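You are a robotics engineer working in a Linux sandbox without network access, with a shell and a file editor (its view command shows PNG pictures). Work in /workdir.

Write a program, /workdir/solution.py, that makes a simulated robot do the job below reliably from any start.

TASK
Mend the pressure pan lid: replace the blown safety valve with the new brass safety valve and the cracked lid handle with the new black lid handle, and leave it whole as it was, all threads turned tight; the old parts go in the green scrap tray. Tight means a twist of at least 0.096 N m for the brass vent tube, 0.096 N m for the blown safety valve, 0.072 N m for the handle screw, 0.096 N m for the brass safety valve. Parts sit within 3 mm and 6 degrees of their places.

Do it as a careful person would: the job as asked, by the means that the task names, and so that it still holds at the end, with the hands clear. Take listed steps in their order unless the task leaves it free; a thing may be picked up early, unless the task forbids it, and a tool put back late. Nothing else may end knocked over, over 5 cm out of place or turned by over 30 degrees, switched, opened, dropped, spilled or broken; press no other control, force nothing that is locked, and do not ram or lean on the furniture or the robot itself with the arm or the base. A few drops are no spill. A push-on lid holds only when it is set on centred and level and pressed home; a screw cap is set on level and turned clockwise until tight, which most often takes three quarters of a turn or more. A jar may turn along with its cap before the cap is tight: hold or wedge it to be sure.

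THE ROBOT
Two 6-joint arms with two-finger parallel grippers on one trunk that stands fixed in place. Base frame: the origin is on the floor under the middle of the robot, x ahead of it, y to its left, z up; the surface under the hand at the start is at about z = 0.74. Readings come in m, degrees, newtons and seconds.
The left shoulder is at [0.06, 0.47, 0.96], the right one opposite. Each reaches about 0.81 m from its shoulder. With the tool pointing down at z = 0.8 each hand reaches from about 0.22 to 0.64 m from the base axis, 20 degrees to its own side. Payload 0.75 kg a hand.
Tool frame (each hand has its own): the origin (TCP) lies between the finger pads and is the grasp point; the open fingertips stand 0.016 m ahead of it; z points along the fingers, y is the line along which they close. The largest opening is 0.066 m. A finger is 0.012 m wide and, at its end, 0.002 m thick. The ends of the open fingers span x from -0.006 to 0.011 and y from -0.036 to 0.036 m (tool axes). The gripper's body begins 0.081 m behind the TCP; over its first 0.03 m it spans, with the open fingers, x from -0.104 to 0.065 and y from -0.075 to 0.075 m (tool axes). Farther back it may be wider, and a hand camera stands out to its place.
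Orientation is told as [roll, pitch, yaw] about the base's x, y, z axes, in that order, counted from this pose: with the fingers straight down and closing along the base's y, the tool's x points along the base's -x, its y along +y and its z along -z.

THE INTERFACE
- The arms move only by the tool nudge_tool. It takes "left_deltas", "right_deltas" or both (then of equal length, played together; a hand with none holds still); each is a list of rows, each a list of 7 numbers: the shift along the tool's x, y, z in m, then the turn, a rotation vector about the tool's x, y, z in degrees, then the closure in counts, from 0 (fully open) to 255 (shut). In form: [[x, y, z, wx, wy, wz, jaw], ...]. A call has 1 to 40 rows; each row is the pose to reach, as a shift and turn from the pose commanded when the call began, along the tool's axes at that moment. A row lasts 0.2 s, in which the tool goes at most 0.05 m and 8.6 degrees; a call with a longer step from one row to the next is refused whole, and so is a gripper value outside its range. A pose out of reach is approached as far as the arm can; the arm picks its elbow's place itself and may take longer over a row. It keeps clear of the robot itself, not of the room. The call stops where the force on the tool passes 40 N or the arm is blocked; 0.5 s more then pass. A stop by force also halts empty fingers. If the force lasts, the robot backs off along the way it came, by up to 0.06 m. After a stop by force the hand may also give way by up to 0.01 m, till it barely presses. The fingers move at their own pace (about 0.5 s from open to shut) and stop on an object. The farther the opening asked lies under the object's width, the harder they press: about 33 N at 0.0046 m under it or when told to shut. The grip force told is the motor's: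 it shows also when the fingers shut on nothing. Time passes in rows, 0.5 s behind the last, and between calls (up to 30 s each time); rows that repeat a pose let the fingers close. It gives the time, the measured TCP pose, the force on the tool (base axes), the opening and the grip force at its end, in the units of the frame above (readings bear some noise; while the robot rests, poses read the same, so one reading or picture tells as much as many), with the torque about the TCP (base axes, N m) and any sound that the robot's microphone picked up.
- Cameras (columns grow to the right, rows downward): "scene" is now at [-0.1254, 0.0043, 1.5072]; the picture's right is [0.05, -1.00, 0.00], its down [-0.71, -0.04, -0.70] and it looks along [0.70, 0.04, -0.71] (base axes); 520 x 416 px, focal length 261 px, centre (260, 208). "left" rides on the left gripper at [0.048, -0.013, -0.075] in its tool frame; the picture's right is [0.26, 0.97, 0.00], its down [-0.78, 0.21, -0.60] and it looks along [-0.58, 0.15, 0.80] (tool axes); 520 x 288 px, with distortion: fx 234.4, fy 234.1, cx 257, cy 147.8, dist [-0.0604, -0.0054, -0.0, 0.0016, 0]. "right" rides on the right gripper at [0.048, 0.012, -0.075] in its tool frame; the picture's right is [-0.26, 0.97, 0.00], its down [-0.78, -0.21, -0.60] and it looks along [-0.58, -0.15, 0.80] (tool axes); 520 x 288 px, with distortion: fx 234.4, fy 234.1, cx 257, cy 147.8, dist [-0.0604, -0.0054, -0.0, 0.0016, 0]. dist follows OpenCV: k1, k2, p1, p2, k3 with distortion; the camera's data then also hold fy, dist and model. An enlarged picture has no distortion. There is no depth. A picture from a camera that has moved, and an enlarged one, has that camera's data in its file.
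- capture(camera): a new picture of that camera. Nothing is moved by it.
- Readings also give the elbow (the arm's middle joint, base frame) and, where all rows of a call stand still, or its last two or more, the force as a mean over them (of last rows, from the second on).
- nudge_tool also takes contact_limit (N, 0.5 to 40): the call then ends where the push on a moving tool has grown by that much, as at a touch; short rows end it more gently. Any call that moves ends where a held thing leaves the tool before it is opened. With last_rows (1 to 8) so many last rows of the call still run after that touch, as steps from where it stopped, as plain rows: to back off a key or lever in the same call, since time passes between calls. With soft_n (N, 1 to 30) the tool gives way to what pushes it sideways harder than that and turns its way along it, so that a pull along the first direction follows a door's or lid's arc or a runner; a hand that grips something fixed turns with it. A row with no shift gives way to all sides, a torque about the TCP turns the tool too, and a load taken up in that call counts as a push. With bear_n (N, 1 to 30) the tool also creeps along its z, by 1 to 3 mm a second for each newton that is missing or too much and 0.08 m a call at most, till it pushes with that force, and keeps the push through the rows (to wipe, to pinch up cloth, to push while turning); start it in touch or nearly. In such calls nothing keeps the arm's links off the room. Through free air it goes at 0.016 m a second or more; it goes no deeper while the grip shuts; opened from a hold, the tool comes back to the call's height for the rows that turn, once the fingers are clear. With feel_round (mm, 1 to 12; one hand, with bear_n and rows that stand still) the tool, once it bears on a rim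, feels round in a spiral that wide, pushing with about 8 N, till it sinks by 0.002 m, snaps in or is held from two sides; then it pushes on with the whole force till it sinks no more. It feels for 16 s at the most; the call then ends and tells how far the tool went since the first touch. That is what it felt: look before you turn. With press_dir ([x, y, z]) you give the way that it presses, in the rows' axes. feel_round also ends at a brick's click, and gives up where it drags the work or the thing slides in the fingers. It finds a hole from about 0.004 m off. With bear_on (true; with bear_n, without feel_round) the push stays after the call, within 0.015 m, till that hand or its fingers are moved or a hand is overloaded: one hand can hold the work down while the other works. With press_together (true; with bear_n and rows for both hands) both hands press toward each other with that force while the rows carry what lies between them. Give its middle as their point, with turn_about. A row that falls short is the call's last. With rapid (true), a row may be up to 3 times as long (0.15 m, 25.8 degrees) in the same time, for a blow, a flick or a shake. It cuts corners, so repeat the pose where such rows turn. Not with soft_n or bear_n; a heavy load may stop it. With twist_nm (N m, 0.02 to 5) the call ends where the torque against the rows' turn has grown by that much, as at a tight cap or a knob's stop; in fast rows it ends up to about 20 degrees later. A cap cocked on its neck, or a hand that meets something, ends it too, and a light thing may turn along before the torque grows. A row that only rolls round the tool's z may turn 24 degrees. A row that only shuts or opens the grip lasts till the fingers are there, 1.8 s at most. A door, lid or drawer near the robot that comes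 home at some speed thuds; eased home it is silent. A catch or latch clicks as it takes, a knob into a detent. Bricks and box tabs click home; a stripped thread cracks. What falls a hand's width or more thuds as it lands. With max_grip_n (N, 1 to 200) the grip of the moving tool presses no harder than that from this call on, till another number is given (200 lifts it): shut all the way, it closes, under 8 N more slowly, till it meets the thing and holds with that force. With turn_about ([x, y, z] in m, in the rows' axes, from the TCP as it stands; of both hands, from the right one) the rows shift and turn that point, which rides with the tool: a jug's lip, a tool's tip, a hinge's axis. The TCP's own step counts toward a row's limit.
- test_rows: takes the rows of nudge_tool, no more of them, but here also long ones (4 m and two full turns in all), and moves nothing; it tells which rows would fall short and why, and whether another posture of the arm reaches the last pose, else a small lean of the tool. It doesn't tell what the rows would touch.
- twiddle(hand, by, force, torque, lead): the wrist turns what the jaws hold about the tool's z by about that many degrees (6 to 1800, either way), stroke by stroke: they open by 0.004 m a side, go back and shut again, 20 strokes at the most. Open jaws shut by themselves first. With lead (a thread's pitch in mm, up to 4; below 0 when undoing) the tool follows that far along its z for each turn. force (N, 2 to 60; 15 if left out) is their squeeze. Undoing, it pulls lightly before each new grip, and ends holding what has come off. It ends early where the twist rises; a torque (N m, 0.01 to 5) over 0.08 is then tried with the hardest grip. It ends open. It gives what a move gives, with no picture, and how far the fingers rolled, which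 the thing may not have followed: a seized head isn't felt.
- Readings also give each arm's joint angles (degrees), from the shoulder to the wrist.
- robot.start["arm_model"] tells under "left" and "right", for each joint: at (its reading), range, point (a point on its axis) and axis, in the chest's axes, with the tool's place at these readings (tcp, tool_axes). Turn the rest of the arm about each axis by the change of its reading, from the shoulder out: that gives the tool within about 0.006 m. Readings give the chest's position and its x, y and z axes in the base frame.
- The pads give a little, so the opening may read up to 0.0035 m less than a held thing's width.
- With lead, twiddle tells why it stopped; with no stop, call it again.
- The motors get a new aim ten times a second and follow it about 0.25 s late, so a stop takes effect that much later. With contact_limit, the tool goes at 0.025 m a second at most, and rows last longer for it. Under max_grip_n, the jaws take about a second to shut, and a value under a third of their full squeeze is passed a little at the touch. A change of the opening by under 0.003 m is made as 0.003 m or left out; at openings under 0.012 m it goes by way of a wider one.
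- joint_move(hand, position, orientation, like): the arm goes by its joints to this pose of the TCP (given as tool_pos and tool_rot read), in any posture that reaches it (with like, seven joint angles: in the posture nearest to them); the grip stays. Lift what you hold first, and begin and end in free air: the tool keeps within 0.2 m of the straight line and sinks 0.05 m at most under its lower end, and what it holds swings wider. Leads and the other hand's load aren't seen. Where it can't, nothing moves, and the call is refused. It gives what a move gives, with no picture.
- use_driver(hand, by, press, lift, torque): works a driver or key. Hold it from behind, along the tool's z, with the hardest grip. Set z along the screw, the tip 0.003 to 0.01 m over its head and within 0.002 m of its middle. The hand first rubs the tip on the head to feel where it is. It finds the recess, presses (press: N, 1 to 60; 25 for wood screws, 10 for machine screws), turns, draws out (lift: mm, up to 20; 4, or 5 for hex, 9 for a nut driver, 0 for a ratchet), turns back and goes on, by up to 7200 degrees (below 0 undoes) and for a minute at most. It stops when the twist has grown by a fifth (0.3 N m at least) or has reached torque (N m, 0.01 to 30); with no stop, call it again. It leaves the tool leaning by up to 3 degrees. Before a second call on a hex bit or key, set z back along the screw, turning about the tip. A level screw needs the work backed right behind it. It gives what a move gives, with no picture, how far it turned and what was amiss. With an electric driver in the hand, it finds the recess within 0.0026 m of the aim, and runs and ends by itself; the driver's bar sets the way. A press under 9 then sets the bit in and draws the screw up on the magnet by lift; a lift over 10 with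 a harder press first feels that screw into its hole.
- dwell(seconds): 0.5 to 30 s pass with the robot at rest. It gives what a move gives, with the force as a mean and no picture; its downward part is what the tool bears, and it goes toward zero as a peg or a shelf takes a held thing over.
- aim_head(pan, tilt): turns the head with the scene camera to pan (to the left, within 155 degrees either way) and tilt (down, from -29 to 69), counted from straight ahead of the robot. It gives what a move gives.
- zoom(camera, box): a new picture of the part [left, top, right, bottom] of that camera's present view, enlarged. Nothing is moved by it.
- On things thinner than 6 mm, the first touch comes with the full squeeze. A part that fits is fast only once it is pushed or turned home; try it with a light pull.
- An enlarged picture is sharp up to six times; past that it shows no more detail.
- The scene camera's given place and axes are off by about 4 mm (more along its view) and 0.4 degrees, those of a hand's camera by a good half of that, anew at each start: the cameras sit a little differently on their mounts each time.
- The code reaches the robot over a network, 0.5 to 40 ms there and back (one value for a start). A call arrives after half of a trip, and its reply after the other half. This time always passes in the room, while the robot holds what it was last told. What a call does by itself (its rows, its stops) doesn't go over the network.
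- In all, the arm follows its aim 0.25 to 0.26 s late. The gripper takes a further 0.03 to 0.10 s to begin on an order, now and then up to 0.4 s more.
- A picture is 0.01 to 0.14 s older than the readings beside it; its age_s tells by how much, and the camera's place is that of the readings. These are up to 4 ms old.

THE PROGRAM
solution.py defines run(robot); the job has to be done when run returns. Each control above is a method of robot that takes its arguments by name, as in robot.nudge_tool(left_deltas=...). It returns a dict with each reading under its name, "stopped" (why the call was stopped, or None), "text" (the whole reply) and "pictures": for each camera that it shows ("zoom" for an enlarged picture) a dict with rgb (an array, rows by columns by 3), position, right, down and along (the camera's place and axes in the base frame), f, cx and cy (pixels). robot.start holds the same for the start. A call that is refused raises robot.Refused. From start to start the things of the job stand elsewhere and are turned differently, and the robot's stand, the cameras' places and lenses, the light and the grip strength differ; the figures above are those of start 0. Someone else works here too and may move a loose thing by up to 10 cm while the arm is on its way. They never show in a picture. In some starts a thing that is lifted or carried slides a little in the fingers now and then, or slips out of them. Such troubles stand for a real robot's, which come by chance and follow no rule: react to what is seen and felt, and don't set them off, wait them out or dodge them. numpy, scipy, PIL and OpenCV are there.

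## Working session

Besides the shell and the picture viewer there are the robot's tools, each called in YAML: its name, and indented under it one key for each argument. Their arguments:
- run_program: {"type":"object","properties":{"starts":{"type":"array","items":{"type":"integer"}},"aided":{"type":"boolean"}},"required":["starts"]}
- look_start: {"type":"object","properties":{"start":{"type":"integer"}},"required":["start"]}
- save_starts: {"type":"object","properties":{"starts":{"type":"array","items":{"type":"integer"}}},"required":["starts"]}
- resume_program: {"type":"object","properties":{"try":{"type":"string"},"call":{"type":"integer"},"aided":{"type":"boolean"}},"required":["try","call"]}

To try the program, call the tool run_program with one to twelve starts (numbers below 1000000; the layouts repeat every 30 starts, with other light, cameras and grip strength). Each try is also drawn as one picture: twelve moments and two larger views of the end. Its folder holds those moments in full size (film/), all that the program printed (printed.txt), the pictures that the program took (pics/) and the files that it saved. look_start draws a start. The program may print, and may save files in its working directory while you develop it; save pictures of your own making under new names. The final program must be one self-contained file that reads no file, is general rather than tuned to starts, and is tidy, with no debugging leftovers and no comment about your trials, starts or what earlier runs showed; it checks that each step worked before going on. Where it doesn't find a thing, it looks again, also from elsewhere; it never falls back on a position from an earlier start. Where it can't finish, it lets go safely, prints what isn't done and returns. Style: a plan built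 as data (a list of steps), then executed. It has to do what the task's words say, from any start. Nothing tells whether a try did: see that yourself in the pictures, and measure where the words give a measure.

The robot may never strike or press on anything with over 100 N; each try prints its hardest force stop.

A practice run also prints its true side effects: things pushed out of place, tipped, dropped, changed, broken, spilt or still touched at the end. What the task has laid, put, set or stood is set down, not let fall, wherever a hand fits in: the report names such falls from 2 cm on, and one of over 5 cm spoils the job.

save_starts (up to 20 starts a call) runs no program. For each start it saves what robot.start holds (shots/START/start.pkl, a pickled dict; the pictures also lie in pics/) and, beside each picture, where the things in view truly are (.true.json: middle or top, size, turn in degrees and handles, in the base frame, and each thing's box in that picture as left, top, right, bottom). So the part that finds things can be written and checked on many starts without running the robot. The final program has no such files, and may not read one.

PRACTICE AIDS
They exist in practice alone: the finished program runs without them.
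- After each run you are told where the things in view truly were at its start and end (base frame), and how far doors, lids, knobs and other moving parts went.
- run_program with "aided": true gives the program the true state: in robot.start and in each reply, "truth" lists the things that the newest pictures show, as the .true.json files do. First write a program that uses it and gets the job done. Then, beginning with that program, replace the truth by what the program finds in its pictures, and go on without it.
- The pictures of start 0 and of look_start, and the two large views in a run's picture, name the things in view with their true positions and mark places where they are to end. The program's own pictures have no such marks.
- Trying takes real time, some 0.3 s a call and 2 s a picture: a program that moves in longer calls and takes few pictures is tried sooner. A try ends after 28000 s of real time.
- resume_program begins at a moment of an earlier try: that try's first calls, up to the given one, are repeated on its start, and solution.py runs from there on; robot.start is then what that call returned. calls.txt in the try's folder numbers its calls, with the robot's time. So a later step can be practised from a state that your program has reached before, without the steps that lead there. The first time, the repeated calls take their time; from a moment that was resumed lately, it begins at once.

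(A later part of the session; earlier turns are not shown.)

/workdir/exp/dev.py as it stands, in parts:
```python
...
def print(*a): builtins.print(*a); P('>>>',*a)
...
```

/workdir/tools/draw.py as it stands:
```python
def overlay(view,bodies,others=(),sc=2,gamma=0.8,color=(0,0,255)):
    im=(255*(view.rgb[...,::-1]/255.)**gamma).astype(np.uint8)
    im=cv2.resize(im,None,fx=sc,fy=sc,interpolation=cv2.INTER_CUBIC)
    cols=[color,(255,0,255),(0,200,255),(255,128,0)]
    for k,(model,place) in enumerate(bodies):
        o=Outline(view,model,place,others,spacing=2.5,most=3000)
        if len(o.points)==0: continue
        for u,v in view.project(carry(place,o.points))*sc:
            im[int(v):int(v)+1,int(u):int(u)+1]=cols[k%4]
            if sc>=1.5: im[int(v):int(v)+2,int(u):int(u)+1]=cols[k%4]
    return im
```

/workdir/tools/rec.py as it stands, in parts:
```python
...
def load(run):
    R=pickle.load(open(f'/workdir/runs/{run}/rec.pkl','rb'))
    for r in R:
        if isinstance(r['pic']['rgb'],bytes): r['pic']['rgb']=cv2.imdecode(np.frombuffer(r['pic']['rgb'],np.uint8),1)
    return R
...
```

```bash
cd /workdir; awk '/STEP 19 /,/halted/' runs/035_start35/log.txt | grep -v 'sight\|refit' | cut -c1-150 | head -190
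```

```text
#1516 STEP 19 tighten the inner screw t 2621.8 real 5209
#1518     sink 2 left 1.7 xyz [430.7 114.5 791.8] F [-1.1  1.4  3.1]
#1519     bear 0 xyz [431.  114.1 792. ] F [ 2.2 -2.3 -0.7]
#1522     line_up 1 [-0.1 -0.3 -0.6 -0.   0.2 -0.1]
#1524     sink 2 left 1.3 xyz [429.3 114.6 791.5] F [-2.3  2.3  3.5]
#1525     bear 0 xyz [428.7 114.7 791.6] F [-0.2  0.2 -0.8]
#1527   engage 11 rise 0.3 wound 2052 tip [ 0.8 -0.7 52.8]
#1528     roll -19.0 {} q -22.9 T -0.026 op 13.5
#1529     grip l 0.0 7.8 32.9
#1530     bear 6 xyz [429.6 115.  791.6] F [-3.6  3.1  2.7]
#1531     roll 38.0 {'twist_nm': 0.2} q -60.5 T 0.037 op 7.8
#1532     bear 0 xyz [428.6 114.9 791.8] F [-0.1  0.3  0. ]
#1533     grip l 0.013 12.9 0.0
#1534     roll -18.8 {} q -41.6 T 0.023 op 12.9
#1536     sink 2 left 1.5 xyz [429.2 114.9 791.6] F [-3.7  3.6  4.6]
#1537     bear 0 xyz [429.5 115.6 792. ] F [-3.2  3.2 -0.1]
#1539   engage 5 rise 0.4 wound 2089 tip [ 0.3  0.2 53. ]
#1539   turn_between 36.0
#1540     roll -19.0 {} q -22.5 T -0.004 op 12.9
#1541     grip l 0.0 7.8 33.1
#1542     bear 6 xyz [429.7 114.1 792.1] F [ 3.7 -3.5  6.8]
#1543     roll 38.0 {'twist_nm': 0.2} q -60.8 T -0.008 op 7.8
#1544     bear 0 xyz [428.3 114.4 792. ] F [ 6.1 -6.2  1.9]
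#1545     grip l 0.013 12.6 0.1
#1546     roll -19.0 {} q -41.7 T 0.057 op 12.6
#1548     sink 2 left 1.6 xyz [429.2 116.  791.8] F [-1.4  1.4  2.8]
#1549     bear 0 xyz [429.2 116.  791.9] F [ 3.5 -3.4 -1. ]
#1552     line_up 1 [-0.3  0.  -0.3  0.2  0.2 -0.1]
#1554     sink 2 left 1.6 xyz [430.1 113.  791.8] F [ 1.1 -0.6  3.4]
#1555     bear 0 xyz [430.1 113.  791.9] F [ 4.2 -3.9 -0.3]
#1559     line_up 2 [-0.3  0.  -0.7  0.3  0.3  0.2]
#1561     sink 2 left 1.6 xyz [429.9 114.3 791.6] F [-5.7  7.4  2.4]
#1562     bear 0 xyz [430.3 113.8 792.9] F [-3.5  3.3 -0.7]
#1564   engage 18 rise 0.2 wound 2126 tip [ 1.1  1.2 53.8]
#1564   turn_between 42.0
#1565     roll -19.0 {} q -23.3 T 0.025 op 12.6
#1566     grip l 0.0 7.5 33.2
#1567     bear 6 xyz [430.1 113.7 793.3] F [ 3.5 -3.6  6.1]
#1568     roll 38.0 {'twist_nm': 0.2} q -61.2 T 0.016 op 7.5
#1569     bear 0 xyz [429.  113.2 793.5] F [ 1.4 -2.2 -1.1]
#1570     grip l 0.013 13.5 0.1
#1571     roll -19.0 {} q -42.7 T -0.014 op 13.5
#1573     sink 2 left 2.7 xyz [430.2 112.1 792.9] F [-1.3  1.1  2.6]
#1574     bear 0 xyz [430.3 112.  792.4] F [ 4.8 -4.5 -1. ]
#1579     line_up 3 [ 0.1  0.5 -1.8  0.2  0.   0.2]
#1581     sink 2 left 1.5 xyz [430.2 113.5 791.6] F [-4.6  4.3  2.8]
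#1582     bear 0 xyz [430.6 113.1 792.1] F [-0.5  0.2 -0.3]
#1584   engage 13 rise -0.0 wound 2167 tip [ 1.6  0.5 53.2]
#1584   turn_between 36.0
#1585     roll -19.0 {} q -23.1 T 0.062 op 13.5
#1586     grip l 0.0 7.5 33.2
#1587     bear 6 xyz [431.  113.3 792.6] F [ 4.3 -4.2  4.5]
#1588     roll 38.0 {'twist_nm': 0.2} q -60.4 T 0.009 op 7.5
#1589     bear 0 xyz [429.8 113.  792.5] F [ 3.9 -5.4  0.1]
#1590     grip l 0.013 13.5 0.0
#1591     roll -19.1 {} q -41.7 T 0.041 op 13.5
#1593     sink 2 left 1.6 xyz [430.7 112.8 791.7] F [-6.   6.4  4.4]
#1594     bear 0 xyz [430.8 112.7 791.7] F [ 5.1 -4.8  1.2]
#1596   engage 5 rise 0.1 wound 2203 tip [ 2.2 -0.2 52.7]
#1596   turn_between 39.0
#1597     roll -19.0 {} q -22.4 T -0.020 op 13.5
#1598     grip l 0.0 7.5 33.0
#1599     bear 6 xyz [431.  113.5 792.6] F [0.1 0.3 4. ]
#1600     roll 38.0 {'twist_nm': 0.2} q -59.8 T 0.044 op 7.5
#1601     bear 0 xyz [430.3 112.9 792.4] F [-2.3  1.6 -2.4]
#1602     grip l 0.013 13.5 0.1
#1603     roll -18.9 {} q -41.5 T -0.052 op 13.5
#1605     sink 2 left 1.4 xyz [430.6 113.1 791.6] F [-4.1  5.1  2.4]
#1606     bear 0 xyz [431.1 112.6 791.7] F [ 2.4 -2.4  1. ]
#1608   engage 5 rise -0.1 wound 2242 tip [ 1.9 -0.1 52.5]
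#1608   turn_between 33.0
#1609     roll -19.0 {} q -21.4 T -0.051 op 13.5
#1610     grip l 0.0 7.8 32.8
#1611     bear 6 xyz [430.9 113.2 791.8] F [ 3.  -2.8  2.9]
#1612     roll 38.0 {'twist_nm': 0.2} q -58.6 T 0.007 op 7.8
#1613     bear 0 xyz [429.9 112.9 791.7] F [ 3.1 -2.7 -0.1]
#1614     grip l 0.013 12.9 0.1
#1615     roll -17.9 {} q -40.8 T 0.016 op 12.9
#1617     sink 2 left 1.3 xyz [429.9 112.8 791.7] F [ 1.1 -0.5  2.8]
#1618     bear 0 xyz [430.1 112.6 791.7] F [ 4.3 -4.3  0.3]
#1620   engage 5 rise -0.1 wound 2275 tip [ 1.3 -0.4 52.6]
#1620   turn_between 41.0
#1621     roll -19.0 {} q -21.5 T 0.021 op 12.9
#1622     grip l 0.0 7.8 33.2
#1623     bear 6 xyz [430.5 112.8 791.8] F [ 3.8 -3.3  3. ]
#1624     roll 38.0 {'twist_nm': 0.2} q -59.0 T 0.039 op 7.8
#1625     bear 0 xyz [429.6 112.5 791.8] F [-1.7  1.7 -3.9]
#1626     grip l 0.013 12.9 0.0
#1627     roll -18.3 {} q -41.0 T 0.007 op 12.9
#1629     sink 2 left 1.3 xyz [429.4 111.5 791.7] F [-1.   1.   4.9]
#1630     bear 0 xyz [429.3 111.5 791.7] F [ 1.3 -1.1  0.3]
#1634     line_up 2 [ 0.3 -0.1 -0.3 -0.3  0.8 -0. ]
#1636     sink 2 left 1.7 xyz [430.6 113.2 791.9] F [ 0.7 -0.9  1.1]
#1637     bear 0 xyz [431.1 113.4 792.1] F [ 5.  -6.  -1.7]
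#1639   engage 12 rise -0.0 wound 2316 tip [ 0.4  0.6 52.9]
#1639   turn_between 37.0
#1640     roll -19.0 {} q -21.9 T -0.056 op 12.9
#1641     grip l 0.0 7.5 32.8
#1642     bear 6 xyz [431.  113.2 792.4] F [ 3.6 -3.6  4.1]
#1643     roll 38.0 {'twist_nm': 0.2} q -59.3 T 0.047 op 7.5
#1644     bear 0 xyz [429.9 112.9 792.6] F [ 0.6 -1.6  0.3]
#1645     grip l 0.013 13.5 0.1
#1646     roll -18.9 {} q -40.3 T 0.017 op 13.5
#1648     sink 2 left 1.4 xyz [430.6 112.8 791.7] F [-3.9  4.1  2.5]
#1649     bear 0 xyz [430.8 112.6 791.7] F [ 3.  -3.1  0.8]
#1651   engage 5 rise 0.1 wound 2353 tip [ 1.5  0.2 52.8]
#1651   turn_between 13.0
#1652     roll -19.0 {} q -21.4 T 0.017 op 13.5
#1653     grip l 0.0 7.5 32.7
#1654     bear 6 xyz [431.2 112.8 792.4] F [-1.8  2.   3.8]
#1655     roll 38.0 {'twist_nm': 0.2} q -58.8 T 0.053 op 7.5
#1656     bear 0 xyz [429.9 111.1 792.6] F [-1.7  1.4 -3.6]
#1657     grip l 0.013 13.5 0.1
#1658     roll -18.8 {} q -40.2 T 0.016 op 13.5
#1660     sink 2 left 1.9 xyz [431.3 110.5 792. ] F [-4.3  5.   2.6]
#1661     bear 0 xyz [431.4 110.3 792. ] F [ 2.8 -2.9  0.7]
#1664     line_up 1 [ 0.5  0.4 -1.  -0.7  1.7 -0.2]
#1666     sink 2 left 1.7 xyz [430.5 113.2 791.9] F [-1.9  2.5  3.1]
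#1667     bear 0 xyz [430.9 113.4 792. ] F [-1.3  1.1 -0.4]
#1669   engage 11 rise 0.1 wound 2366 tip [ 0.8 -0.  52.9]
#1669   turn_between 3.0
#1670     roll -19.0 {} q -20.9 T 0.027 op 13.5
#1671     grip l 0.0 7.8 33.3
#1672     bear 6 xyz [431.3 113.3 792. ] F [ 4.  -4.7  6. ]
#1673     roll 38.0 {'twist_nm': 0.2} q -57.9 T 0.106 op 7.2
#1674     bear 0 xyz [430.  111.8 792.4] F [ 1.3 -1.9 -2.7]
#1675     grip l 0.013 13.2 0.0
#1676     roll -18.5 {} q -39.5 T 0.015 op 13.2
#1678     sink 2 left 1.6 xyz [430.8 111.7 791.8] F [ 0.8 -0.2  6.6]
#1679     bear 0 xyz [431.1 110.9 791.6] F [-0.1 -0.3  0.2]
#1688     line_up 7 [ 0.  -0.5 -1.3 -1.1  2.4 -0. ]
#1690     sink 2 left 1.8 xyz [430.3 114.1 791.9] F [-1.   1.4  2.3]
#1691     bear 0 xyz [430.3 114.1 791.9] F [ 3.1 -3.6 -0.5]
#1693   engage 17 rise 0.1 wound 2369 tip [ 0.1 -0.5 53. ]
#1693   turn_between 2.0
#1694     roll -19.0 {} q -20.1 T -0.010 op 13.2
#1695     grip l 0.0 7.8 33.3
#1696     bear 6 xyz [430.2 114.1 792.1] F [-1.4  1.8  1.2]
#1697     roll 38.0 {'twist_nm': 0.2} q -57.4 T 0.087 op 7.2
#1698     bear 0 xyz [429.8 113.3 792.5] F [ 3.3 -3.6 -0.2]
#1699     grip l 0.013 13.2 0.1
#1700     roll -18.2 {} q -39.3 T -0.012 op 13.2
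#1702     sink 2 left 2.0 xyz [429.9 114.3 792.1] F [-1.6  0.9  5.1]
#1703     bear 0 xyz [429.4 114.3 792.3] F [ 0.   0.2 -1. ]
#1711     line_up 6 [ 0.2  0.3 -0.9 -1.   2.3 -0.1]
#1713     sink 2 left 1.6 xyz [430.3 112.9 791.9] F [-5.9  7.3  6.1]
#1714     bear 0 xyz [430.4 113.4 792.6] F [-4.4  5.2 -0.7]
#1716   engage 16 rise -0.0 wound 2371 tip [ 0.5  0.2 53.5]
#1716   turn_between 1.0
#1717     roll -19.0 {} q -20.4 T -0.010 op 13.2
#1718     grip l 0.0 7.2 33.0
#1719     bear 6 xyz [430.7 113.2 792.8] F [-0.2  0.1  2.9]
#1720     roll 38.0 {'twist_nm': 0.2} q -57.5 T 0.063 op 7.2
#1721     bear 0 xyz [429.5 112.5 792.4] F [ 3.2 -3.6 -0.5]
#1722     grip l 0.013 13.2 0.0
#1723     roll -18.4 {} q -39.2 T -0.013 op 13.2
#1725     sink 2 left 1.4 xyz [429.5 112.5 791.7] F [ 3.7 -3.2  8.5]
#1726     bear 0 xyz [429.4 112.5 791.8] F [ 3.1 -3.5  1.8]
#1729     line_up 1 [ 0.2  0.5 -0.9 -1.1  2.6 -0.1]
#1731     sink 2 left 1.7 xyz [430.6 112.8 791.9] F [-2.6  2.1  6.5]
#1732     bear 0 xyz [430.5 112.8 792.1] F [ 3.1 -3.6  0.6]
#1734   engage 11 rise 0.1 wound 2372 tip [ 1.4  0.  53. ]
#1734   turn_between 1.0
#1735     roll -19.0 {} q -20.5 T -0.049 op 13.2
#1736     grip l 0.0 7.5 32.9
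#1737     bear 6 xyz [431.1 112.6 792. ] F [ 3.1 -3.2  3.6]
#1738     roll 38.0 {'twist_nm': 0.2} q -57.7 T 0.037 op 7.2
#1739     bear 0 xyz [429.2 110.9 792.5] F [-3.8  4.5 -3.6]
#1740     grip l 0.013 13.2 0.0
#1741     roll -18.5 {} q -39.4 T 0.005 op 13.2
#1743     sink 2 left 1.6 xyz [429.7 109.3 791.8] F [ 1.6 -2.1  6.2]
#1744     bear 0 xyz [429.6 109.2 791.9] F [ 1.5 -1.8  1. ]
#1747     grip l 0.02 20.4 0.0
#1748     plumb off -1.3 F [ 3.3 -1.4 -3.7]
#1751     settle 3 [ 0.4 -1.  -1.  -0.2  0.3 -0.1]
#1752     line_up 1 [ 0.1 -0.5 -4.  -0.1  0.4  0. ]
#1753     plumb off 0.7 F [-2.7  2.5  2.7]
#1754     line_up 1 [-0.3  0.3 -2.8  0.1  0.6  0. ]
#1756     sink 2 left 0.3 xyz [430.4 113.5 791.6] F [-6.4  6.4  2.8]
#1756     line_up 0 [ 0.2 -0.3 -0.3 -0.2  0.2  0.1]
#1758     sink 2 left 1.4 xyz [430.5 113.4 791.5] F [-6.8  6.2  4.5]
#1759     bear 0 xyz [431.  112.8 791.7] F [ 2.2 -2.8  0.6]
#1766     line_up 5 [ 0.2  0.4 -0.7  0.  -0.  -0.1]
#1768     sink 2 left 1.4 xyz [429.6 113.5 791.5] F [0.2 0.2 6.1]
#1769     bear 0 xyz [429.5 113.5 791.6] F [ 3.1 -2.9  0.5]
#1771   engage 30 rise -0.1 wound 2373 tip [ 1.  -0.  52.7]
#1771   turn_between 0.0
#1771   WRENCHED inner screw 1 calls 255 wound 2336 TRUE 432 114 785 y9 t0
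#1772     grip l 0.013 13.2 0.0
#1773     plumb off -1.3 F [ 6.2 -5.5 -4.6]
```

```bash
cd /workdir; ls runs/035_start35; tail -5 runs/035_start35/printed.txt; head -c 1500 runs/035_start35/calls.txt; ls runs | tail -50 | tr '\n' ' '
```

```text
calls.pkl
calls.txt
film
film.png
log.txt
pics
pics.pkl
printed.txt
solution.py
Setback in 'undo the inner screw': the inner screw does not come out
halted; real 7202
1 1.4 s nudge_tool
2 1.4 s zoom
3 2.5 s nudge_tool
4 2.6 s zoom
5 2.6 s zoom
6 4.4 s nudge_tool
7 4.4 s zoom
8 6.0 s nudge_tool
9 6.0 s zoom
10 6.1 s zoom
11 10.5 s nudge_tool
12 14.1 s nudge_tool
13 17.6 s nudge_tool
14 18.7 s aim_head
15 18.7 s capture
16 21.5 s zoom
17 22.9 s aim_head
18 23.0 s capture
19 25.2 s zoom
20 26.6 s aim_head
21 26.7 s capture
22 27.3 s zoom
23 28.6 s aim_head
24 28.6 s capture
25 31.8 s nudge_tool
26 31.9 s capture
27 31.9 s zoom
28 34.5 s nudge_tool
29 37.3 s nudge_tool
30 38.3 s aim_head
31 38.3 s capture
32 38.4 s zoom
33 38.5 s zoom
34 38.5 s zoom
35 38.6 s zoom
36 38.6 s zoom
37 38.7 s zoom
38 38.7 s zoom
39 38.8 s zoom
40 38.8 s zoom
41 48.4 s nudge_tool
42 48.4 s capture
43 48.8 s zoom
44 58.0 s nudge_tool
45 58.0 s capture
46 58.3 s zoom
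47 62.3 s nudge_tool
48 66.1 s nudge_tool
49 66.1 s capture
50 66.2 s zoom
51 69.8 s nudge_tool
52 70.5 s nudge_tool
53 70.6 s zoom
54 70.6 s zoom
55 73.3 s nudge_tool
56 74.5 s nudge_tool
57 75.6 s nudge_tool
58 75.6 s zoom
59 75.7 s zoom
60 78.0 s nudge_tool
61 79.6 s nudge_tool
62 80.7 s nudge_tool
63 82.1 s nudge_tool
64 83.2 s nudge_tool
65 84.5 s nudge_tool
66 85.7 s nudge_tool
67 86.8 s nudge_tool
68 86.8 s zoom
69 86.9 s zoom
70 88.9 s nudge_tool
71 90.0 s nudge_tool
72 91.2 s nudge_tool
73 93.5 s nudge_tool
74 94.6 s nudge_tool
75 95.8 s nudge_tool
76 96.7 s nudge_tool
77 97.9 s nudge_tool
78 99.0 s nudge_tool
79 100.1 s nudge_tool
80 100.2 s zoom
81 100.2 s zoom
82 102.8 s nudge_tool
83 104.0 s028_start10 028_start11 028_start16 028_start2 028_start3 028_start4 028_start5 028_start7 028_start8 028_start9 029_start0 029_start1 029_start10 029_start11 029_start16 029_start2 029_start3 029_start4 029_start5 029_start7 029_start8 029_start9 030_start16 030_start30 030_start31 030_start32 030_start33 030_start34 030_start37 030_start41 030_start42 030_start47 030_start48 030_start8 031_start0 032_start0 033_start1 034_start17 035_start35 035_start36 035_start38 035_start39 035_start40 035_start43 035_start44 035_start45 035_start46 035_start49 035_start63 035_start77 
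```

```bash
cd /workdir; for s in 35 36 43 45 46 77; do echo "== $s"; awk '/STEP 19 /,/halted/' runs/035_start$s/log.txt | awk '/STEP/{printf "\n%s\n",$0} /twist_nm/{T=$(NF-2); op=$NF} /engage/{e=$3; r=$5; w=$7; z=$NF} /turn_between/{printf "[e%d w%d tb%d T%s op%s z%s] ",e,w,$3,T,op,z}'; echo; done
```

```text
== 35

#1516 STEP 19 tighten the inner screw t 2621.8 real 5209
[e5 w2089 tb36 T0.037 op7.8 z]] [e18 w2126 tb42 T-0.008 op7.8 z53.8]] [e13 w2167 tb36 T0.016 op7.5 z53.2]] [e5 w2203 tb39 T0.009 op7.5 z52.7]] [e5 w2242 tb33 T0.044 op7.5 z52.5]] [e5 w2275 tb41 T0.007 op7.8 z52.6]] [e12 w2316 tb37 T0.039 op7.8 z52.9]] [e5 w2353 tb13 T0.047 op7.5 z52.8]] [e11 w2366 tb3 T0.053 op7.5 z52.9]] [e17 w2369 tb2 T0.106 op7.2 z]] [e16 w2371 tb1 T0.087 op7.2 z53.5]] [e11 w2372 tb1 T0.063 op7.2 z]] [e30 w2373 tb0 T0.037 op7.2 z52.7]] 
#1773 STEP 20 tighten the outer screw t 2909.8 real 5974
[e17 w2090 tb0 T0.048 op7.5 z54.1]] [e5 w2090 tb-13 T-0.003 op7.5 z54.2]] [e12 w2077 tb-3 T0.011 op7.8 z54.3]] [e11 w2074 tb-27 T0.018 op7.5 z54.7]] [e16 w2137 tb1 T0.034 op7.5 z54.7]] [e14 w2138 tb-10 T-0.053 op7.5 z54.6]] [e12 w2128 tb-29 T0.036 op7.5 z54.8]] [e15 w2188 tb32 T0.137 op7.2 z55.1]] [e22 w2183 tb22 T0.137 op7.2 z]] [e11 w2242 tb6 T0.054 op7.8 z54.2]] [e5 w2248 tb1 T0.122 op7.8 z54.3]] [e15 w2249 tb2 T0.052 op7.8 z54.6]] [e16 w2251 tb0 T0.109 op7.8 z54.6]] [e5 w2251 tb0 T0.070 op7.8 z54.6]] [e5 w2251 tb2 T0.105 op7.8 z54.6]] 
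== 36

#1771 STEP 19 tighten the inner screw t 2746.6 real 5439
[e14 w2089 tb36 T0.031 op7.3 z53.1]] [e5 w2125 tb39 T0.057 op7.5 z]] [e5 w2164 tb37 T0.006 op7.5 z52.9]] [e14 w2201 tb37 T0.048 op7.3 z52.9]] [e14 w2238 tb38 T0.033 op7.5 z]] [e11 w2276 tb21 T0.074 op7.3 z52.7]] [e24 w2297 tb2 T0.082 op7.3 z52.7]] [e12 w2299 tb3 T0.055 op7.7 z52.7]] [e29 w2301 tb1 T0.034 op8.0 z52.8]] [e11 w2303 tb1 T0.057 op7.5 z52.8]] [e5 w2303 tb1 T0.157 op8.0 z52.5]] 
#1999 STEP 20 tighten the outer screw t 2994.2 real 6124
[e28 w2089 tb35 T-0.003 op7.5 z54.4]] [e17 w2124 tb37 T0.090 op7.5 z54.4]] [e26 w2162 tb35 T-0.023 op7.5 z54.8]] [e15 w2197 tb37 T0.012 op7.5 z54.6]] [e19 w2234 tb39 T0.120 op7.5 z54.8]] [e12 w2273 tb37 T0.121 op7.3 z54.6]] [e5 w2310 tb36 T0.056 op7.5 z54.6]] [e44 w2346 tb31 T0.071 op7.5 z54.8]] [e17 w2377 tb35 T0.130 op7.5 z54.8]] [e5 w2412 tb44 T0.089 op7.3 z54.9]] [e13 w2456 tb15 T0.060 op7.5 z54.8]] [e11 w2472 tb3 T0.026 op7.5 z54.9]] [e5 w2474 tb3 T0.076 op7.3 z54.9]] [e13 w2477 tb3 T0.071 op7.3 z54.8]] [e5 w2480 tb1 T0.014 op7.3 z55.1]] [e5 w2481 tb-1 T0.004 op7.3 z55.2]] 
== 43

#1661 STEP 19 tighten the inner screw t 2582.6 real 5290
[e14 w2089 tb39 T0.061 op7.8 z53.1]] [e17 w2128 tb35 T0.052 op7.8 z53.2]] [e12 w2163 tb38 T0.081 op7.8 z53.1]] [e5 w2201 tb37 T0.009 op7.8 z53.1]] [e27 w2238 tb37 T0.018 op7.3 z53.2]] [e5 w2274 tb35 T0.122 op7.3 z53.7]] [e41 w2310 tb1 T0.080 op7.3 z53.3]] [e22 w2311 tb4 T0.020 op7.3 z53.3]] [e14 w2315 tb1 T0.076 op7.3 z53.3]] [e17 w2316 tb-1 T0.124 op7.3 z53.7]] [e19 w2315 tb2 T0.023 op7.3 z54.1]] 
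#1953 STEP 20 tighten the outer screw t 2896.6 real 6097
[e25 w2090 tb38 T0.081 op7.5 z54.7]] [e20 w2127 tb37 T0.082 op7.3 z54.8]] [e12 w2165 tb36 T0.048 op7.5 z54.7]] [e12 w2200 tb40 T0.046 op7.3 z54.9]] [e15 w2241 tb37 T-0.003 op7.3 z55.1]] [e5 w2278 tb40 T0.032 op7.8 z55.1]] [e17 w2318 tb32 T0.088 op7.5 z55.3]] [e40 w2350 tb35 T0.017 op7.5 z54.8]] [e5 w2384 tb37 T0.103 op7.3 z54.7]] [e5 w2421 tb26 T0.059 op7.3 z54.8]] [e5 w2447 tb9 T0.121 op7.3 z54.8]] [e5 w2456 tb1 T0.105 op7.3 z54.7]] [e12 w2457 tb3 T0.158 op7.3 z54.8]] [e14 w2460 tb2 T0.091 op7.3 z54.8]] [e5 w2462 tb0 T0.119 op7.3 z54.8]] [e25 w2462 tb0 T0.126 op7.3 z55.2]] 
== 45

#1522 STEP 19 tighten the inner screw t 2455.4 real 4903
[e5 w2089 tb36 T0.062 op7.7 z52.7]] [e5 w2125 tb37 T0.044 op7.7 z52.8]] [e30 w2162 tb38 T0.066 op7.7 z52.8]] [e25 w2200 tb38 T0.024 op7.9 z53.4]] [e13 w2238 tb31 T0.070 op7.5 z52.8]] [e12 w2269 tb10 T0.101 op7.7 z52.8]] [e5 w2279 tb2 T0.054 op7.7 z]] [e22 w2281 tb1 T0.101 op7.7 z52.6]] [e11 w2282 tb3 T0.104 op7.7 z52.5]] [e21 w2285 tb1 T0.101 op7.7 z52.8]] [e11 w2285 tb1 T0.151 op7.7 z52.7]] 
#1803 STEP 20 tighten the outer screw t 2760.3 real 5658
[e11 w2089 tb39 T0.004 op7.3 z54.1]] [e5 w2129 tb39 T0.028 op7.5 z54.2]] [e15 w2167 tb37 T0.053 op7.5 z54.4]] [e13 w2204 tb37 T0.032 op7.5 z54.3]] [e5 w2241 tb32 T0.079 op7.5 z54.4]] [e27 w2274 tb38 T0.016 op7.5 z53.9]] [e13 w2311 tb34 T0.082 op7.5 z53.8]] [e12 w2345 tb0 T0.125 op7.5 z]] [e5 w2345 tb1 T0.088 op7.5 z54.1]] [e16 w2347 tb14 T0.018 op7.3 z54.4]] [e5 w2361 tb11 T0.027 op7.7 z54.5]] [e14 w2372 tb4 T0.086 op7.7 z54.4]] [e16 w2375 tb7 T0.088 op7.3 z54.8]] [e5 w2383 tb0 T0.078 op7.3 z54.6]] [e5 w2383 tb5 T0.055 op7.3 z54.6]] [e11 w2388 tb4 T0.059 op7.3 z54.4]] [e5 w2392 tb4 T0.089 op7.3 z54.4]] [e11 w2396 tb1 T0.036 op7.3 z54.4]]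 
== 46

#1574 STEP 19 tighten the inner screw t 2506.0 real 4784
[e11 w2089 tb37 T0.029 op7.3 z52.5]] [e5 w2126 tb37 T0.050 op7.8 z52.5]] [e5 w2163 tb36 T0.051 op7.8 z52.4]] [e5 w2199 tb36 T0.082 op7.8 z52.5]] [e5 w2235 tb38 T0.016 op7.8 z52.5]] [e5 w2273 tb36 T0.096 op7.5 z]] [e5 w2308 tb16 T0.173 op7.3 z52.7]] [e23 w2324 tb2 T0.091 op7.3 z52.3]] [e5 w2326 tb2 T0.144 op7.8 z52.4]] [e29 w2329 tb2 T0.044 op7.8 z52.4]] [e14 w2331 tb1 T0.120 op7.3 z52.3]] [e13 w2332 tb1 T0.084 op7.8 z52.5]] 
#1790 STEP 20 tighten the outer screw t 2750.8 real 5461
[e12 w2090 tb37 T0.054 op7.5 z53.7]] [e26 w2126 tb37 T0.105 op7.3 z53.8]] [e5 w2163 tb38 T0.045 op7.5 z53.8]] [e5 w2202 tb38 T-0.016 op7.5 z53.9]] [e5 w2239 tb37 T0.014 op7.5 z54.1]] [e27 w2276 tb38 T0.055 op7.5 z54.2]] [e14 w2315 tb31 T-0.005 op7.3 z54.5]] [e5 w2345 tb36 T0.037 op7.5 z54.5]] [e12 w2381 tb22 T0.073 op7.3 z54.9]] [e17 w2404 tb20 T0.095 op7.3 z54.8]] [e19 w2424 tb2 T0.037 op7.3 z53.8]] [e12 w2425 tb12 T0.083 op7.5 z53.6]] [e5 w2437 tb3 T0.081 op7.5 z53.8]] [e14 w2440 tb-2 T0.007 op7.5 z53.7]] [e17 w2437 tb2 T0.084 op7.5 z53.8]] [e5 w2440 tb23 T0.091 op7.5 z53.9]] [e14 w2463 tb5 T0.091 op7.5 z54.1]] [e5 w2468 tb2 T0.107 op7.3 z54.3]] [e5 w2470 tb0 T0.127 op7.3 z54.2]] [e25 w2471 tb3 T0.027 op7.3 z54.4]] 
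== 77

#1565 STEP 19 tighten the inner screw t 2678.4 real 5153
[e5 w2089 tb39 T0.077 op7.8 z52.4]] [e12 w2128 tb36 T0.048 op7.3 z52.2]] [e5 w2164 tb39 T0.079 op7.8 z]] [e11 w2203 tb39 T0.075 op7.9 z52.4]] [e20 w2242 tb36 T0.021 op7.5 z52.7]] [e17 w2278 tb18 T0.135 op7.3 z]] [e30 w2296 tb1 T0.116 op7.8 z52.1]] [e5 w2297 tb2 T0.140 op7.3 z52.]] [e5 w2298 tb2 T0.141 op7.8 z]] [e19 w2301 tb3 T0.108 op7.6 z52.2]] [e5 w2304 tb1 T0.086 op7.3 z52.1]] 
#1783 STEP 20 tighten the outer screw t 2916.7 real 5792
[e24 w2089 tb34 T0.068 op7.3 z53.9]] [e49 w2124 tb27 T0.071 op7.3 z53.8]] [e29 w2151 tb13 T0.044 op7.5 z53.9]] [e15 w2163 tb36 T0.049 op7.5 z53.8]] [e16 w2199 tb21 T0.028 op7.3 z54.1]] [e5 w2221 tb-45 T-0.018 op7.3 z54.3]] [e25 w2266 tb40 T0.024 op7.3 z53.8]] [e16 w2305 tb34 T0.142 op7.5 z53.9]] [e11 w2339 tb3 T0.155 op7.5 z53.7]] [e17 w2342 tb0 T0.214 op7.5 z53.8]] [e26 w2342 tb0 T0.127 op7.3 z54.1]] [e5 w2342 tb-30 T0.139 op7.5 z53.9]] [e5 w2402 tb0 T0.131 op7.5 z53.9]] [e5 w2402 tb-1 T0.124 op7.3 z54.1]] [e5 w2401 tb3 T0.186 op7.5 z54.2]] [e5 w2405 tb-3 T0.053 op7.3 z54.3]] 
```

```bash
cd /workdir; grep -h "twist_nm" runs/*/log.txt 2>/dev/null | grep -o "'twist_nm': [0-9.]*" | sort | uniq -c; grep -l "twist_nm=0.0\|twist_nm=0.1" runs/*/solution.py | tr '\n' ' '; echo; grep -h STOPPED runs/*/log.txt | sed 's/^#[0-9]* //' | cut -c1-110 | sed 's/[0-9.]\+/N/g' | sort | uniq -c | sort -rn | head; ls exp notes* 2>/dev/null
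```

```text
    227 'twist_nm': 0.13
    314 'twist_nm': 0.2

     51 STOPPED stopped in row N (left hand): the torque grew by the amount asked; the commanded pose is now the measu
     12 STOPPED stopped in row N (left hand): the force on the tool passed its limit at N N (the readings are from af
      9 STOPPED stopped in row N (left hand): the held thing left the tool; the commanded pose is now the measured on
      8 STOPPED stopped in row N (left hand): the held thing left the tool; the commanded pose is now the measured one
      6 STOPPED stopped in row N (left hand): the force on the tool passed its limit at N N (the readings are from a
      2 STOPPED stopped in row N (left hand): the torque grew by the amount asked; the commanded pose is now the meas
exp:
blob.py
dev.py
e1.py
opt.py
stand.py
truth.py
watch.py
zone.py
```

```bash
cd /workdir; for s in 35 36 43 45 46 77 38 39 40 44 49 63; do echo "== $s"; awk '/STEP 2 /,/STEP 4 /' runs/035_start$s/log.txt | awk '/STEP/{printf " |S%s| ",$3} /roll -3[0-9]/{T=$(NF-2); op=$NF} /engage/{e=$3; r=$5; w=$7; z=$NF} /turn_between/{printf "[e%d w%d tb%d T%s] ",e,w,$3,T}'; echo; done; cat tools/rp.py
```

```text
== 35
 |S2| [e22 w2121 tb1 T0.017] [e22 w2123 tb2 T-0.055] [e17 w2125 tb-40 T-0.036] [e15 w2085 tb-28 T0.021]  |S3| [e11 w2122 tb-35 T-0.039] [e16 w2087 tb-42 T-0.061]  |S3|  |S4| 
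== 36
 |S2| [e11 w2121 tb-37 T-0.061] [e14 w2084 tb-38 T-0.064]  |S3| [e5 w2121 tb-39 T0.013] [e5 w2083 tb-37 T-0.019]  |S4| 
== 43
 |S2| [e19 w2122 tb-37 T-0.078] [e20 w2084 tb-37 T-0.023]  |S3| [e25 w2122 tb-38 T-0.017] [e5 w2084 tb-38 T-0.041]  |S4| 
== 45
 |S2| [e11 w2121 tb-37 T-0.070] [e11 w2084 tb-38 T-0.090]  |S3| [e17 w2122 tb-36 T-0.085] [e42 w2086 tb-39 T-0.040]  |S4| 
== 46
 |S2| [e12 w2122 tb-36 T-0.112] [e5 w2086 tb-39 T-0.060]  |S3| [e37 w2122 tb-39 T0.000] [e5 w2083 tb-40 T-0.024]  |S4| 
== 77
 |S2| [e11 w2122 tb-37 T-0.039] [e13 w2084 tb-40 T0.003]  |S3| [e12 w2122 tb-32 T0.003] [e13 w2090 tb-41 T-0.022]  |S3|  |S3|  |S4| 
== 38
 |S2| [e17 w2122 tb-15 T-0.099] [e25 w2107 tb15 T-0.053] [e5 w2121 tb23 T0.023] [e5 w2145 tb-15 T-0.039] [e14 w2130 tb8 T-0.049] [e5 w2137 tb-37 T-0.027] [e25 w2101 tb7 T-0.069] [e15 w2107 tb-12 T-0.066] [e5 w2096 tb-45 T-0.059] [e5 w2050 tb41 T-0.075]  |S3| [e11 w2122 tb-35 T-0.050] [e33 w2087 tb-39 T-0.088]  |S3|  |S3|  |S3|  |S3|  |S3| 
== 39
 |S2| [e17 w2122 tb-38 T-0.083] [e11 w2084 tb-37 T0.001]  |S3| [e30 w2122 tb-35 T-0.027] [e20 w2087 tb-42 T0.013]  |S3|  |S3|  |S3|  |S3|  |S3| 
== 40
 |S2| [e5 w2121 tb-39 T-0.050] [e11 w2083 tb-37 T-0.092]  |S3| [e5 w2122 tb-35 T-0.041] [e13 w2087 tb-41 T-0.037]  |S3|  |S3|  |S3|  |S3|  |S3| 
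== 44
 |S2| [e31 w2122 tb-38 T-0.035] [e15 w2083 tb-38 T-0.021]  |S3| [e5 w2122 tb-35 T-0.020] [e5 w2087 tb-38 T-0.049]  |S3|  |S3|  |S3|  |S3|  |S3| 
== 49
 |S2| [e13 w2122 tb-37 T-0.090] [e5 w2084 tb-7 T-0.058] [e5 w2078 tb23 T0.009] [e5 w2101 tb-33 T-0.002]  |S3| [e5 w2122 tb-30 T-0.050] [e5 w2092 tb-43 T-0.058]  |S3|  |S3|  |S3|  |S3|  |S3| 
== 63
 |S2| [e20 w2122 tb2 T-0.022] [e35 w2124 tb-34 T-0.076] [e5 w2089 tb7 T-0.061] [e18 w2097 tb15 T-0.017] [e13 w2111 tb4 T-0.041] [e13 w2115 tb9 T-0.110] [e20 w2124 tb-40 T-0.057] [e5 w2085 tb42 T-0.085]  |S3| [e41 w2122 tb-31 T-0.020] [e11 w2091 tb-42 T0.002]  |S3|  |S3|  |S3|  |S3|  |S3| 
"""Offline replay. from rp import *; R=Run('024_start5'); R.show(n)"""
import glob,sys,pickle,time,os
os.makedirs('/tmp/rp',exist_ok=True); _cwd=os.getcwd(); os.chdir('/tmp/rp')
for f in sorted(glob.glob('/workdir/src/*.py'))+['/workdir/exp/dev.py','/workdir/tools/draw.py']: exec(compile(open(f).read(),f,'exec'))
os.chdir(_cwd)
print=builtins.print
QUIET=[False]
def P(*a):
    if not QUIET[0]: builtins.print(*a)
class FakeRobot:
    class Refused(Exception): pass
    def __init__(s,start): s.start=start
    def test_rows(s,**k): return {"text":"ok"}
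class Run:
    def __init__(s,name):
        s.D=pickle.load(open(f'/workdir/runs/{name}/calls.pkl','rb')); s.pics=pickle.load(open(f'/workdir/runs/{name}/pics.pkl','rb'))
        s.job=Job(FakeRobot(with_pictures(s.D['begin']))); s.looks=s.D['looks']
    def call(s,n): return s.D['calls'][n-1-s.D['base']]
    def picture(s,n):
        p=s.pics[n]; return dict(p,rgb=cv2.imdecode(np.frombuffer(p['rgb'],np.uint8),1))
    def look(s,n,f=None,k=0): return [l for l in s.looks if l['n']==n and f in(None,l['f'])][k]
    def at(s,l,after=False):
        restore(s.job,l['after' if after and 'after' in l else 'state'],True); arm=getattr(s.job,l['arm'])
        return arm,[View(s.picture(i),arm.place@arm.mount) for i,_ in l['views']]
    def drawn(s,n,sc=1.5,raw=False,which=None):
        l=[l for l in s.looks if l['n']==n][-1]; arm,views=s.at(l,True); out=[]
        for v in (views if which is None else [views[which]]):
            bodies=[(t.kind.model,t.place) for t in s.job.known()]
            out.append(cv2.resize(v.rgb[...,::-1],None,fx=sc,fy=sc,interpolation=cv2.INTER_CUBIC) if raw else overlay(v,bodies+[(fingers(arm.opening),arm.place)],[arm.in_view()],sc))
        return out
def save(name,ims,cols=2):
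    h=max(i.shape[0] for i in ims); w=max(i.shape[1] for i in ims); rows=-(-len(ims)//cols); out=np.zeros((rows*h,cols*w,3),np.uint8)
    for k,i in enumerate(ims): out[k//cols*h:k//cols*h+i.shape[0],k%cols*w:k%cols*w+i.shape[1]]=i
    cv2.imwrite(f'/workdir/view/{name}.png',out)
```

```bash
cd /workdir; for f in runs/030_*/log.txt runs/029_*/log.txt; do echo -n "$(basename $(dirname $f)) "; awk '/STEP 2 /,/STEP 4 /' $f | awk '/STEP/{printf " |S%s| ",$3} /turn_between/{printf "%d ",$3}'; awk '/STEP 19 /,/zzzz/' $f | awk '/STEP/{printf " |S%s| ",$3} /turn_between/{printf "%d ",$3}'; echo; done; for f in $(grep -l "'twist_nm': 0.13" runs/*/log.txt); do echo -n "$f: "; grep -B1 "'twist_nm': 0.13" $f | awk '/STOPPED/{s=1} /roll/{ if ($NF<10) printf "%s%s ", (s?"*":""), $(NF-2); s=0}'; echo; done
```

```text
030_start16  |S2| -17 -32 -31  |S3| -38 -38  |S4| 
030_start30  |S2| 19 -1 4 -30 2 12 -34 0 20 6 2 -27 41  |S3| -30 -41  |S4| 
030_start31  |S2| -37 -38  |S3| -38 -38  |S4| 
030_start32  |S2| -36 -39  |S3| -38 -37  |S4|  |S19| 38 36 24 6 1 1 1 1 1  |S20| 38 35 17 1 1 -1 1 0  |S21| 
030_start33  |S2| -40 -36  |S3| -33 -40  |S4| 
030_start34  |S2| -37 -39  |S3| -38 -38  |S4| 
030_start37  |S2| -38 -38  |S3| -37 -36  |S4|  |S19| 37 37 7 13 2 2 1 3 1  |S20| 38 38 32 31 1 1 0 -1 1 13 11 3 0 0 1 8 11 0 0 0 0 -2  |S21| 
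030_start41  |S2| -15 -32 -37  |S3| -37 -38  |S4| 
030_start42  |S2| -38 -39  |S3| -34 -39  |S4| 
030_start47  |S2| -38 -38  |S3| -37 -38  |S4| 
030_start48  |S2| -37 -38  |S3| -40 -37  |S4| 
030_start8  |S2| 0 2 23 -6 -35 44  |S3| -38 -37  |S4|  |S19| 18 2 1 3 1 1  |S20| -3 3 1 2 -44 1 0 40 4 -7 1 1 42 3 0 0 1  |S21| 
029_start0  |S2|  |S3|  |S4| 
029_start1  |S2|  |S2|  |S2|  |S2|  |S2|  |S2| 
029_start10  |S2|  |S3|  |S4| 
029_start11  |S2|  |S3|  |S4| 
029_start16  |S2|  |S3|  |S4| 
029_start2  |S2|  |S3|  |S4| 
029_start3  |S2|  |S3|  |S4| 
029_start4  |S2|  |S3|  |S4| 
029_start5  |S2|  |S3|  |S4|  |S19|  |S20|  |S21| 
029_start7  |S2|  |S3|  |S4| 
029_start8  |S2|  |S3|  |S4| 
029_start9  |S2|  |S3|  |S4| 
runs/029_start10/log.txt: 0.107 0.083 0.056 0.090 0.107 0.098 0.101 0.129 0.149 0.084 0.107 0.126 0.049 0.058 0.067 0.192 0.082 0.062 0.112 0.110 0.122 0.091 0.111 0.105 0.081 0.086 0.072 0.097 0.023 0.090 0.091 0.081 0.059 0.105 0.122 0.116 0.104 0.071 0.070 0.040 0.070 0.091 0.109 0.073 0.079 0.048 0.031 0.018 0.014 0.080 0.016 0.015 0.048 0.027 0.040 0.120 0.059 0.060 0.059 0.118 0.106 0.055 0.048 0.068 0.060 0.091 0.043 -0.007 -0.000 0.100 0.088 0.090 0.090 0.109 0.068 0.021 0.058 0.052 0.079 0.119 0.071 0.011 0.119 0.080 0.029 0.021 0.051 0.100 0.042 0.080 0.163 0.091 0.111 0.043 0.106 0.058 0.073 0.138 0.059 0.140 0.091 0.128 0.069 0.041 
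runs/029_start5/log.txt: 0.027 0.049 0.074 0.045 0.171 0.075 0.129 0.029 0.091 0.064 0.107 0.101 0.098 0.065 0.040 0.039 0.141 0.111 0.104 0.111 0.086 0.139 0.111 0.051 0.162 0.123 0.086 *-0.148 *-0.091 -0.028 0.118 0.130 0.082 0.102 0.092 *-0.051 0.050 0.161 0.110 *-0.035 *-0.030 
runs/029_start7/log.txt: 0.013 0.080 0.079 0.142 0.122 0.061 0.120 0.089 0.140 0.058 0.112 0.120 0.122 0.050 0.056 0.115 0.098 0.142 0.099 0.045 0.105 0.088 0.126 0.082 0.131 0.086 0.141 0.094 0.062 0.098 0.124 0.166 0.091 0.126 0.170 0.097 0.078 0.130 0.117 0.110 0.140 0.131 0.139 0.113 0.070 0.151 0.074 0.070 0.148 0.048 0.079 0.099 0.144 0.106 0.087 0.108 0.087 0.117 0.168 0.193 0.106 *-0.078 0.129 0.118 *-0.026 0.114 0.099 0.138 0.151 *-0.044 0.110 0.092 0.121 0.070 0.132 0.093 0.129 0.100 
runs/029_start9/log.txt: 0.100 -0.006 0.038 0.042 
```

```bash
cd /workdir; cat > /tmp/w/y1.py <<'E'
import pickle,glob,sys,numpy as np
for name in sys.argv[1:]:
    D=pickle.load(open(f'/workdir/runs/{name}/calls.pkl','rb'))
    def scr(tr):
        lid=[t for t in tr if t['name']=='pressure pan lid' and 'centre' in t and t['centre'][2]<0.84]
        s=[t for t in tr if t['name']=='handle screw' and 'centre' in t]
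        v=[t for t in tr if 'safety valve' in t['name'] and 'centre' in t and 0.775<t['centre'][2]<0.785]
        if not lid or len(s)<2: return None
        c=np.array(lid[0]['centre']); s.sort(key=lambda t:np.linalg.norm((np.array(t['centre'])-c)[:2]))
        return lid[0]['yaw'],[(round(t['yaw']-lid[0]['yaw']),t['centre'][2]) for t in s+v]
    first=None; last=None
    for c in D['calls']:
        r=scr(c['reply'].get('truth') or [])
        if r: last=r; first=first or r
    g=[c['reply']['left_grip_force'] for c in D['calls'] if c['reply'].get('left_grip_force',0)>20]
    print(name,first,last,'grip %.1f'%np.median(g))
t=[c['reply']['truth'] for c in D['calls'] if c['reply'].get('truth')][-1]
for x in t: print(x)
E
python3 /tmp/w/y1.py 029_start5 029_start7 029_start10 030_start32 030_start37 030_start8 035_start35 035_start36 035_start43 035_start45 035_start46 035_start77
```

```text
029_start5 (-87.0, [(0, 0.785), (0, 0.785), (0, 0.779)]) (-89.0, [(229, 0.785), (-86, 0.785), (-60, 0.779)]) grip 33.0
029_start7 (-119.0, [(0, 0.785), (0, 0.785)]) (-144.0, [(248, 0.785), (298, 0.79)]) grip 33.0
029_start10 (-92.0, [(0, 0.785), (0, 0.785), (0, 0.779)]) (-130.0, [(259, 0.785), (8, 0.79)]) grip 33.0
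030_start32 (-117.0, [(0, 0.785), (0, 0.785)]) (-118.0, [(256, 0.785), (4, 0.785), (270, 0.779)]) grip 33.0
030_start37 (-119.0, [(0, 0.785), (0, 0.785)]) (-120.0, [(251, 0.785), (-37, 0.785)]) grip 32.0
030_start8 (-65.0, [(0, 0.785), (0, 0.785), (0, 0.779)]) (-59.0, [(49, 0.785), (-88, 0.785), (149, 0.779)]) grip 33.0
035_start35 (-87.0, [(0, 0.785), (0, 0.785)]) (-79.0, [(94, 0.785), (68, 0.785)]) grip 33.0
035_start36 (-109.0, [(0, 0.785), (0, 0.785), (0, 0.779)]) (-128.0, [(119, 0.785), (121, 0.785), (271, 0.779)]) grip 33.0
035_start43 (-115.0, [(0, 0.785), (0, 0.785)]) (-112.0, [(183, 0.785), (197, 0.785)]) grip 33.0
035_start45 (-109.0, [(0, 0.785), (0, 0.785)]) (-112.0, [(-25, 0.785), (49, 0.785), (31, 0.779)]) grip 33.0
035_start46 (-102.0, [(0, 0.785), (0, 0.785), (0, 0.779)]) (-116.0, [(282, 0.785), (97, 0.785)]) grip 33.0
035_start77 (-100.0, [(0, 0.785), (0, 0.785)]) (-88.0, [(51, 0.785), (-82, 0.785)]) grip 33.0
{'name': 'pressure pan lid', 'centre': [0.392, 0.115, 0.76], 'size': [0.221, 0.198, 0.041], 'yaw': -88.0, 'tilt': 0, 'foot_top_z': [0.74, 0.781]}
{'name': 'black lid handle', 'centre': [0.397, -0.017, 0.769], 'size': [0.222, 0.031, 0.057], 'yaw': -88.0, 'tilt': 0, 'foot_top_z': [0.74, 0.797]}
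{'name': 'steel hand guard', 'centre': [0.394, 0.026, 0.801], 'size': [0.046, 0.034, 0.022], 'yaw': -88.0, 'tilt': 0, 'foot_top_z': [0.79, 0.812]}
{'name': 'brass vent tube', 'centre': [0.392, 0.126, 0.787], 'size': [0.017, 0.015, 0.035], 'yaw': -88.0, 'tilt': 0, 'foot_top_z': [0.769, 0.804]}
{'name': 'small whistle weight', 'centre': [0.392, 0.126, 0.802], 'size': [0.03, 0.03, 0.036], 'yaw': -88.0, 'tilt': 0, 'foot_top_z': [0.784, 0.82]}
{'name': 'handle screw', 'centre': [0.395, 0.04, 0.785], 'size': [0.009, 0.009, 0.022], 'yaw': -37.0, 'tilt': 0, 'foot_top_z': [0.774, 0.796]}
{'name': 'handle screw', 'centre': [0.395, 0.016, 0.785], 'size': [0.009, 0.009, 0.022], 'yaw': -170.0, 'tilt': 0, 'foot_top_z': [0.774, 0.796]}
{'name': 'blown safety valve', 'centre': [0.376, -0.264, 0.753], 'size': [0.021, 0.018, 0.019], 'yaw': -22.0, 'tilt': 0, 'foot_top_z': [0.744, 0.763]}
{'name': 'cracked lid handle', 'centre': [0.47, -0.214, 0.752], 'size': [0.222, 0.031, 0.057], 'yaw': 170.0, 'tilt': 13, 'foot_top_z': [0.7, 0.805]}
{'name': 'scrap tray', 'top': [0.478, -0.244, 0.744], 'size': [0.152, 0.292], 'yaw': -98.0}
{'name': 'green scrap tray', 'centre': [0.478, -0.244, 0.755], 'size': [0.16, 0.3, 0.03], 'yaw': -98.0, 'tilt': 0, 'foot_top_z': [0.74, 0.77]}
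{'name': 'cross screwdriver', 'centre': [0.46, 0.344, 0.759], 'size': [0.204, 0.034, 0.031], 'yaw': 0.0, 'tilt': 0, 'foot_top_z': [0.744, 0.775], 'handles': [[0.403, 0.343, 0.759]]}
{'name': 'pan lid leaflet', 'centre': [0.783, 0.075, 0.873], 'size': [0.42, 0.193, 0.265], 'yaw': -97.0, 'tilt': 0, 'foot_top_z': [0.74, 1.005]}
{'name': 'repair tray', 'centre': [0.459, 0.406, 0.76], 'size': [0.22, 0.32, 0.04], 'yaw': -90.0, 'tilt': 0, 'foot_top_z': [0.74, 0.78]}
```

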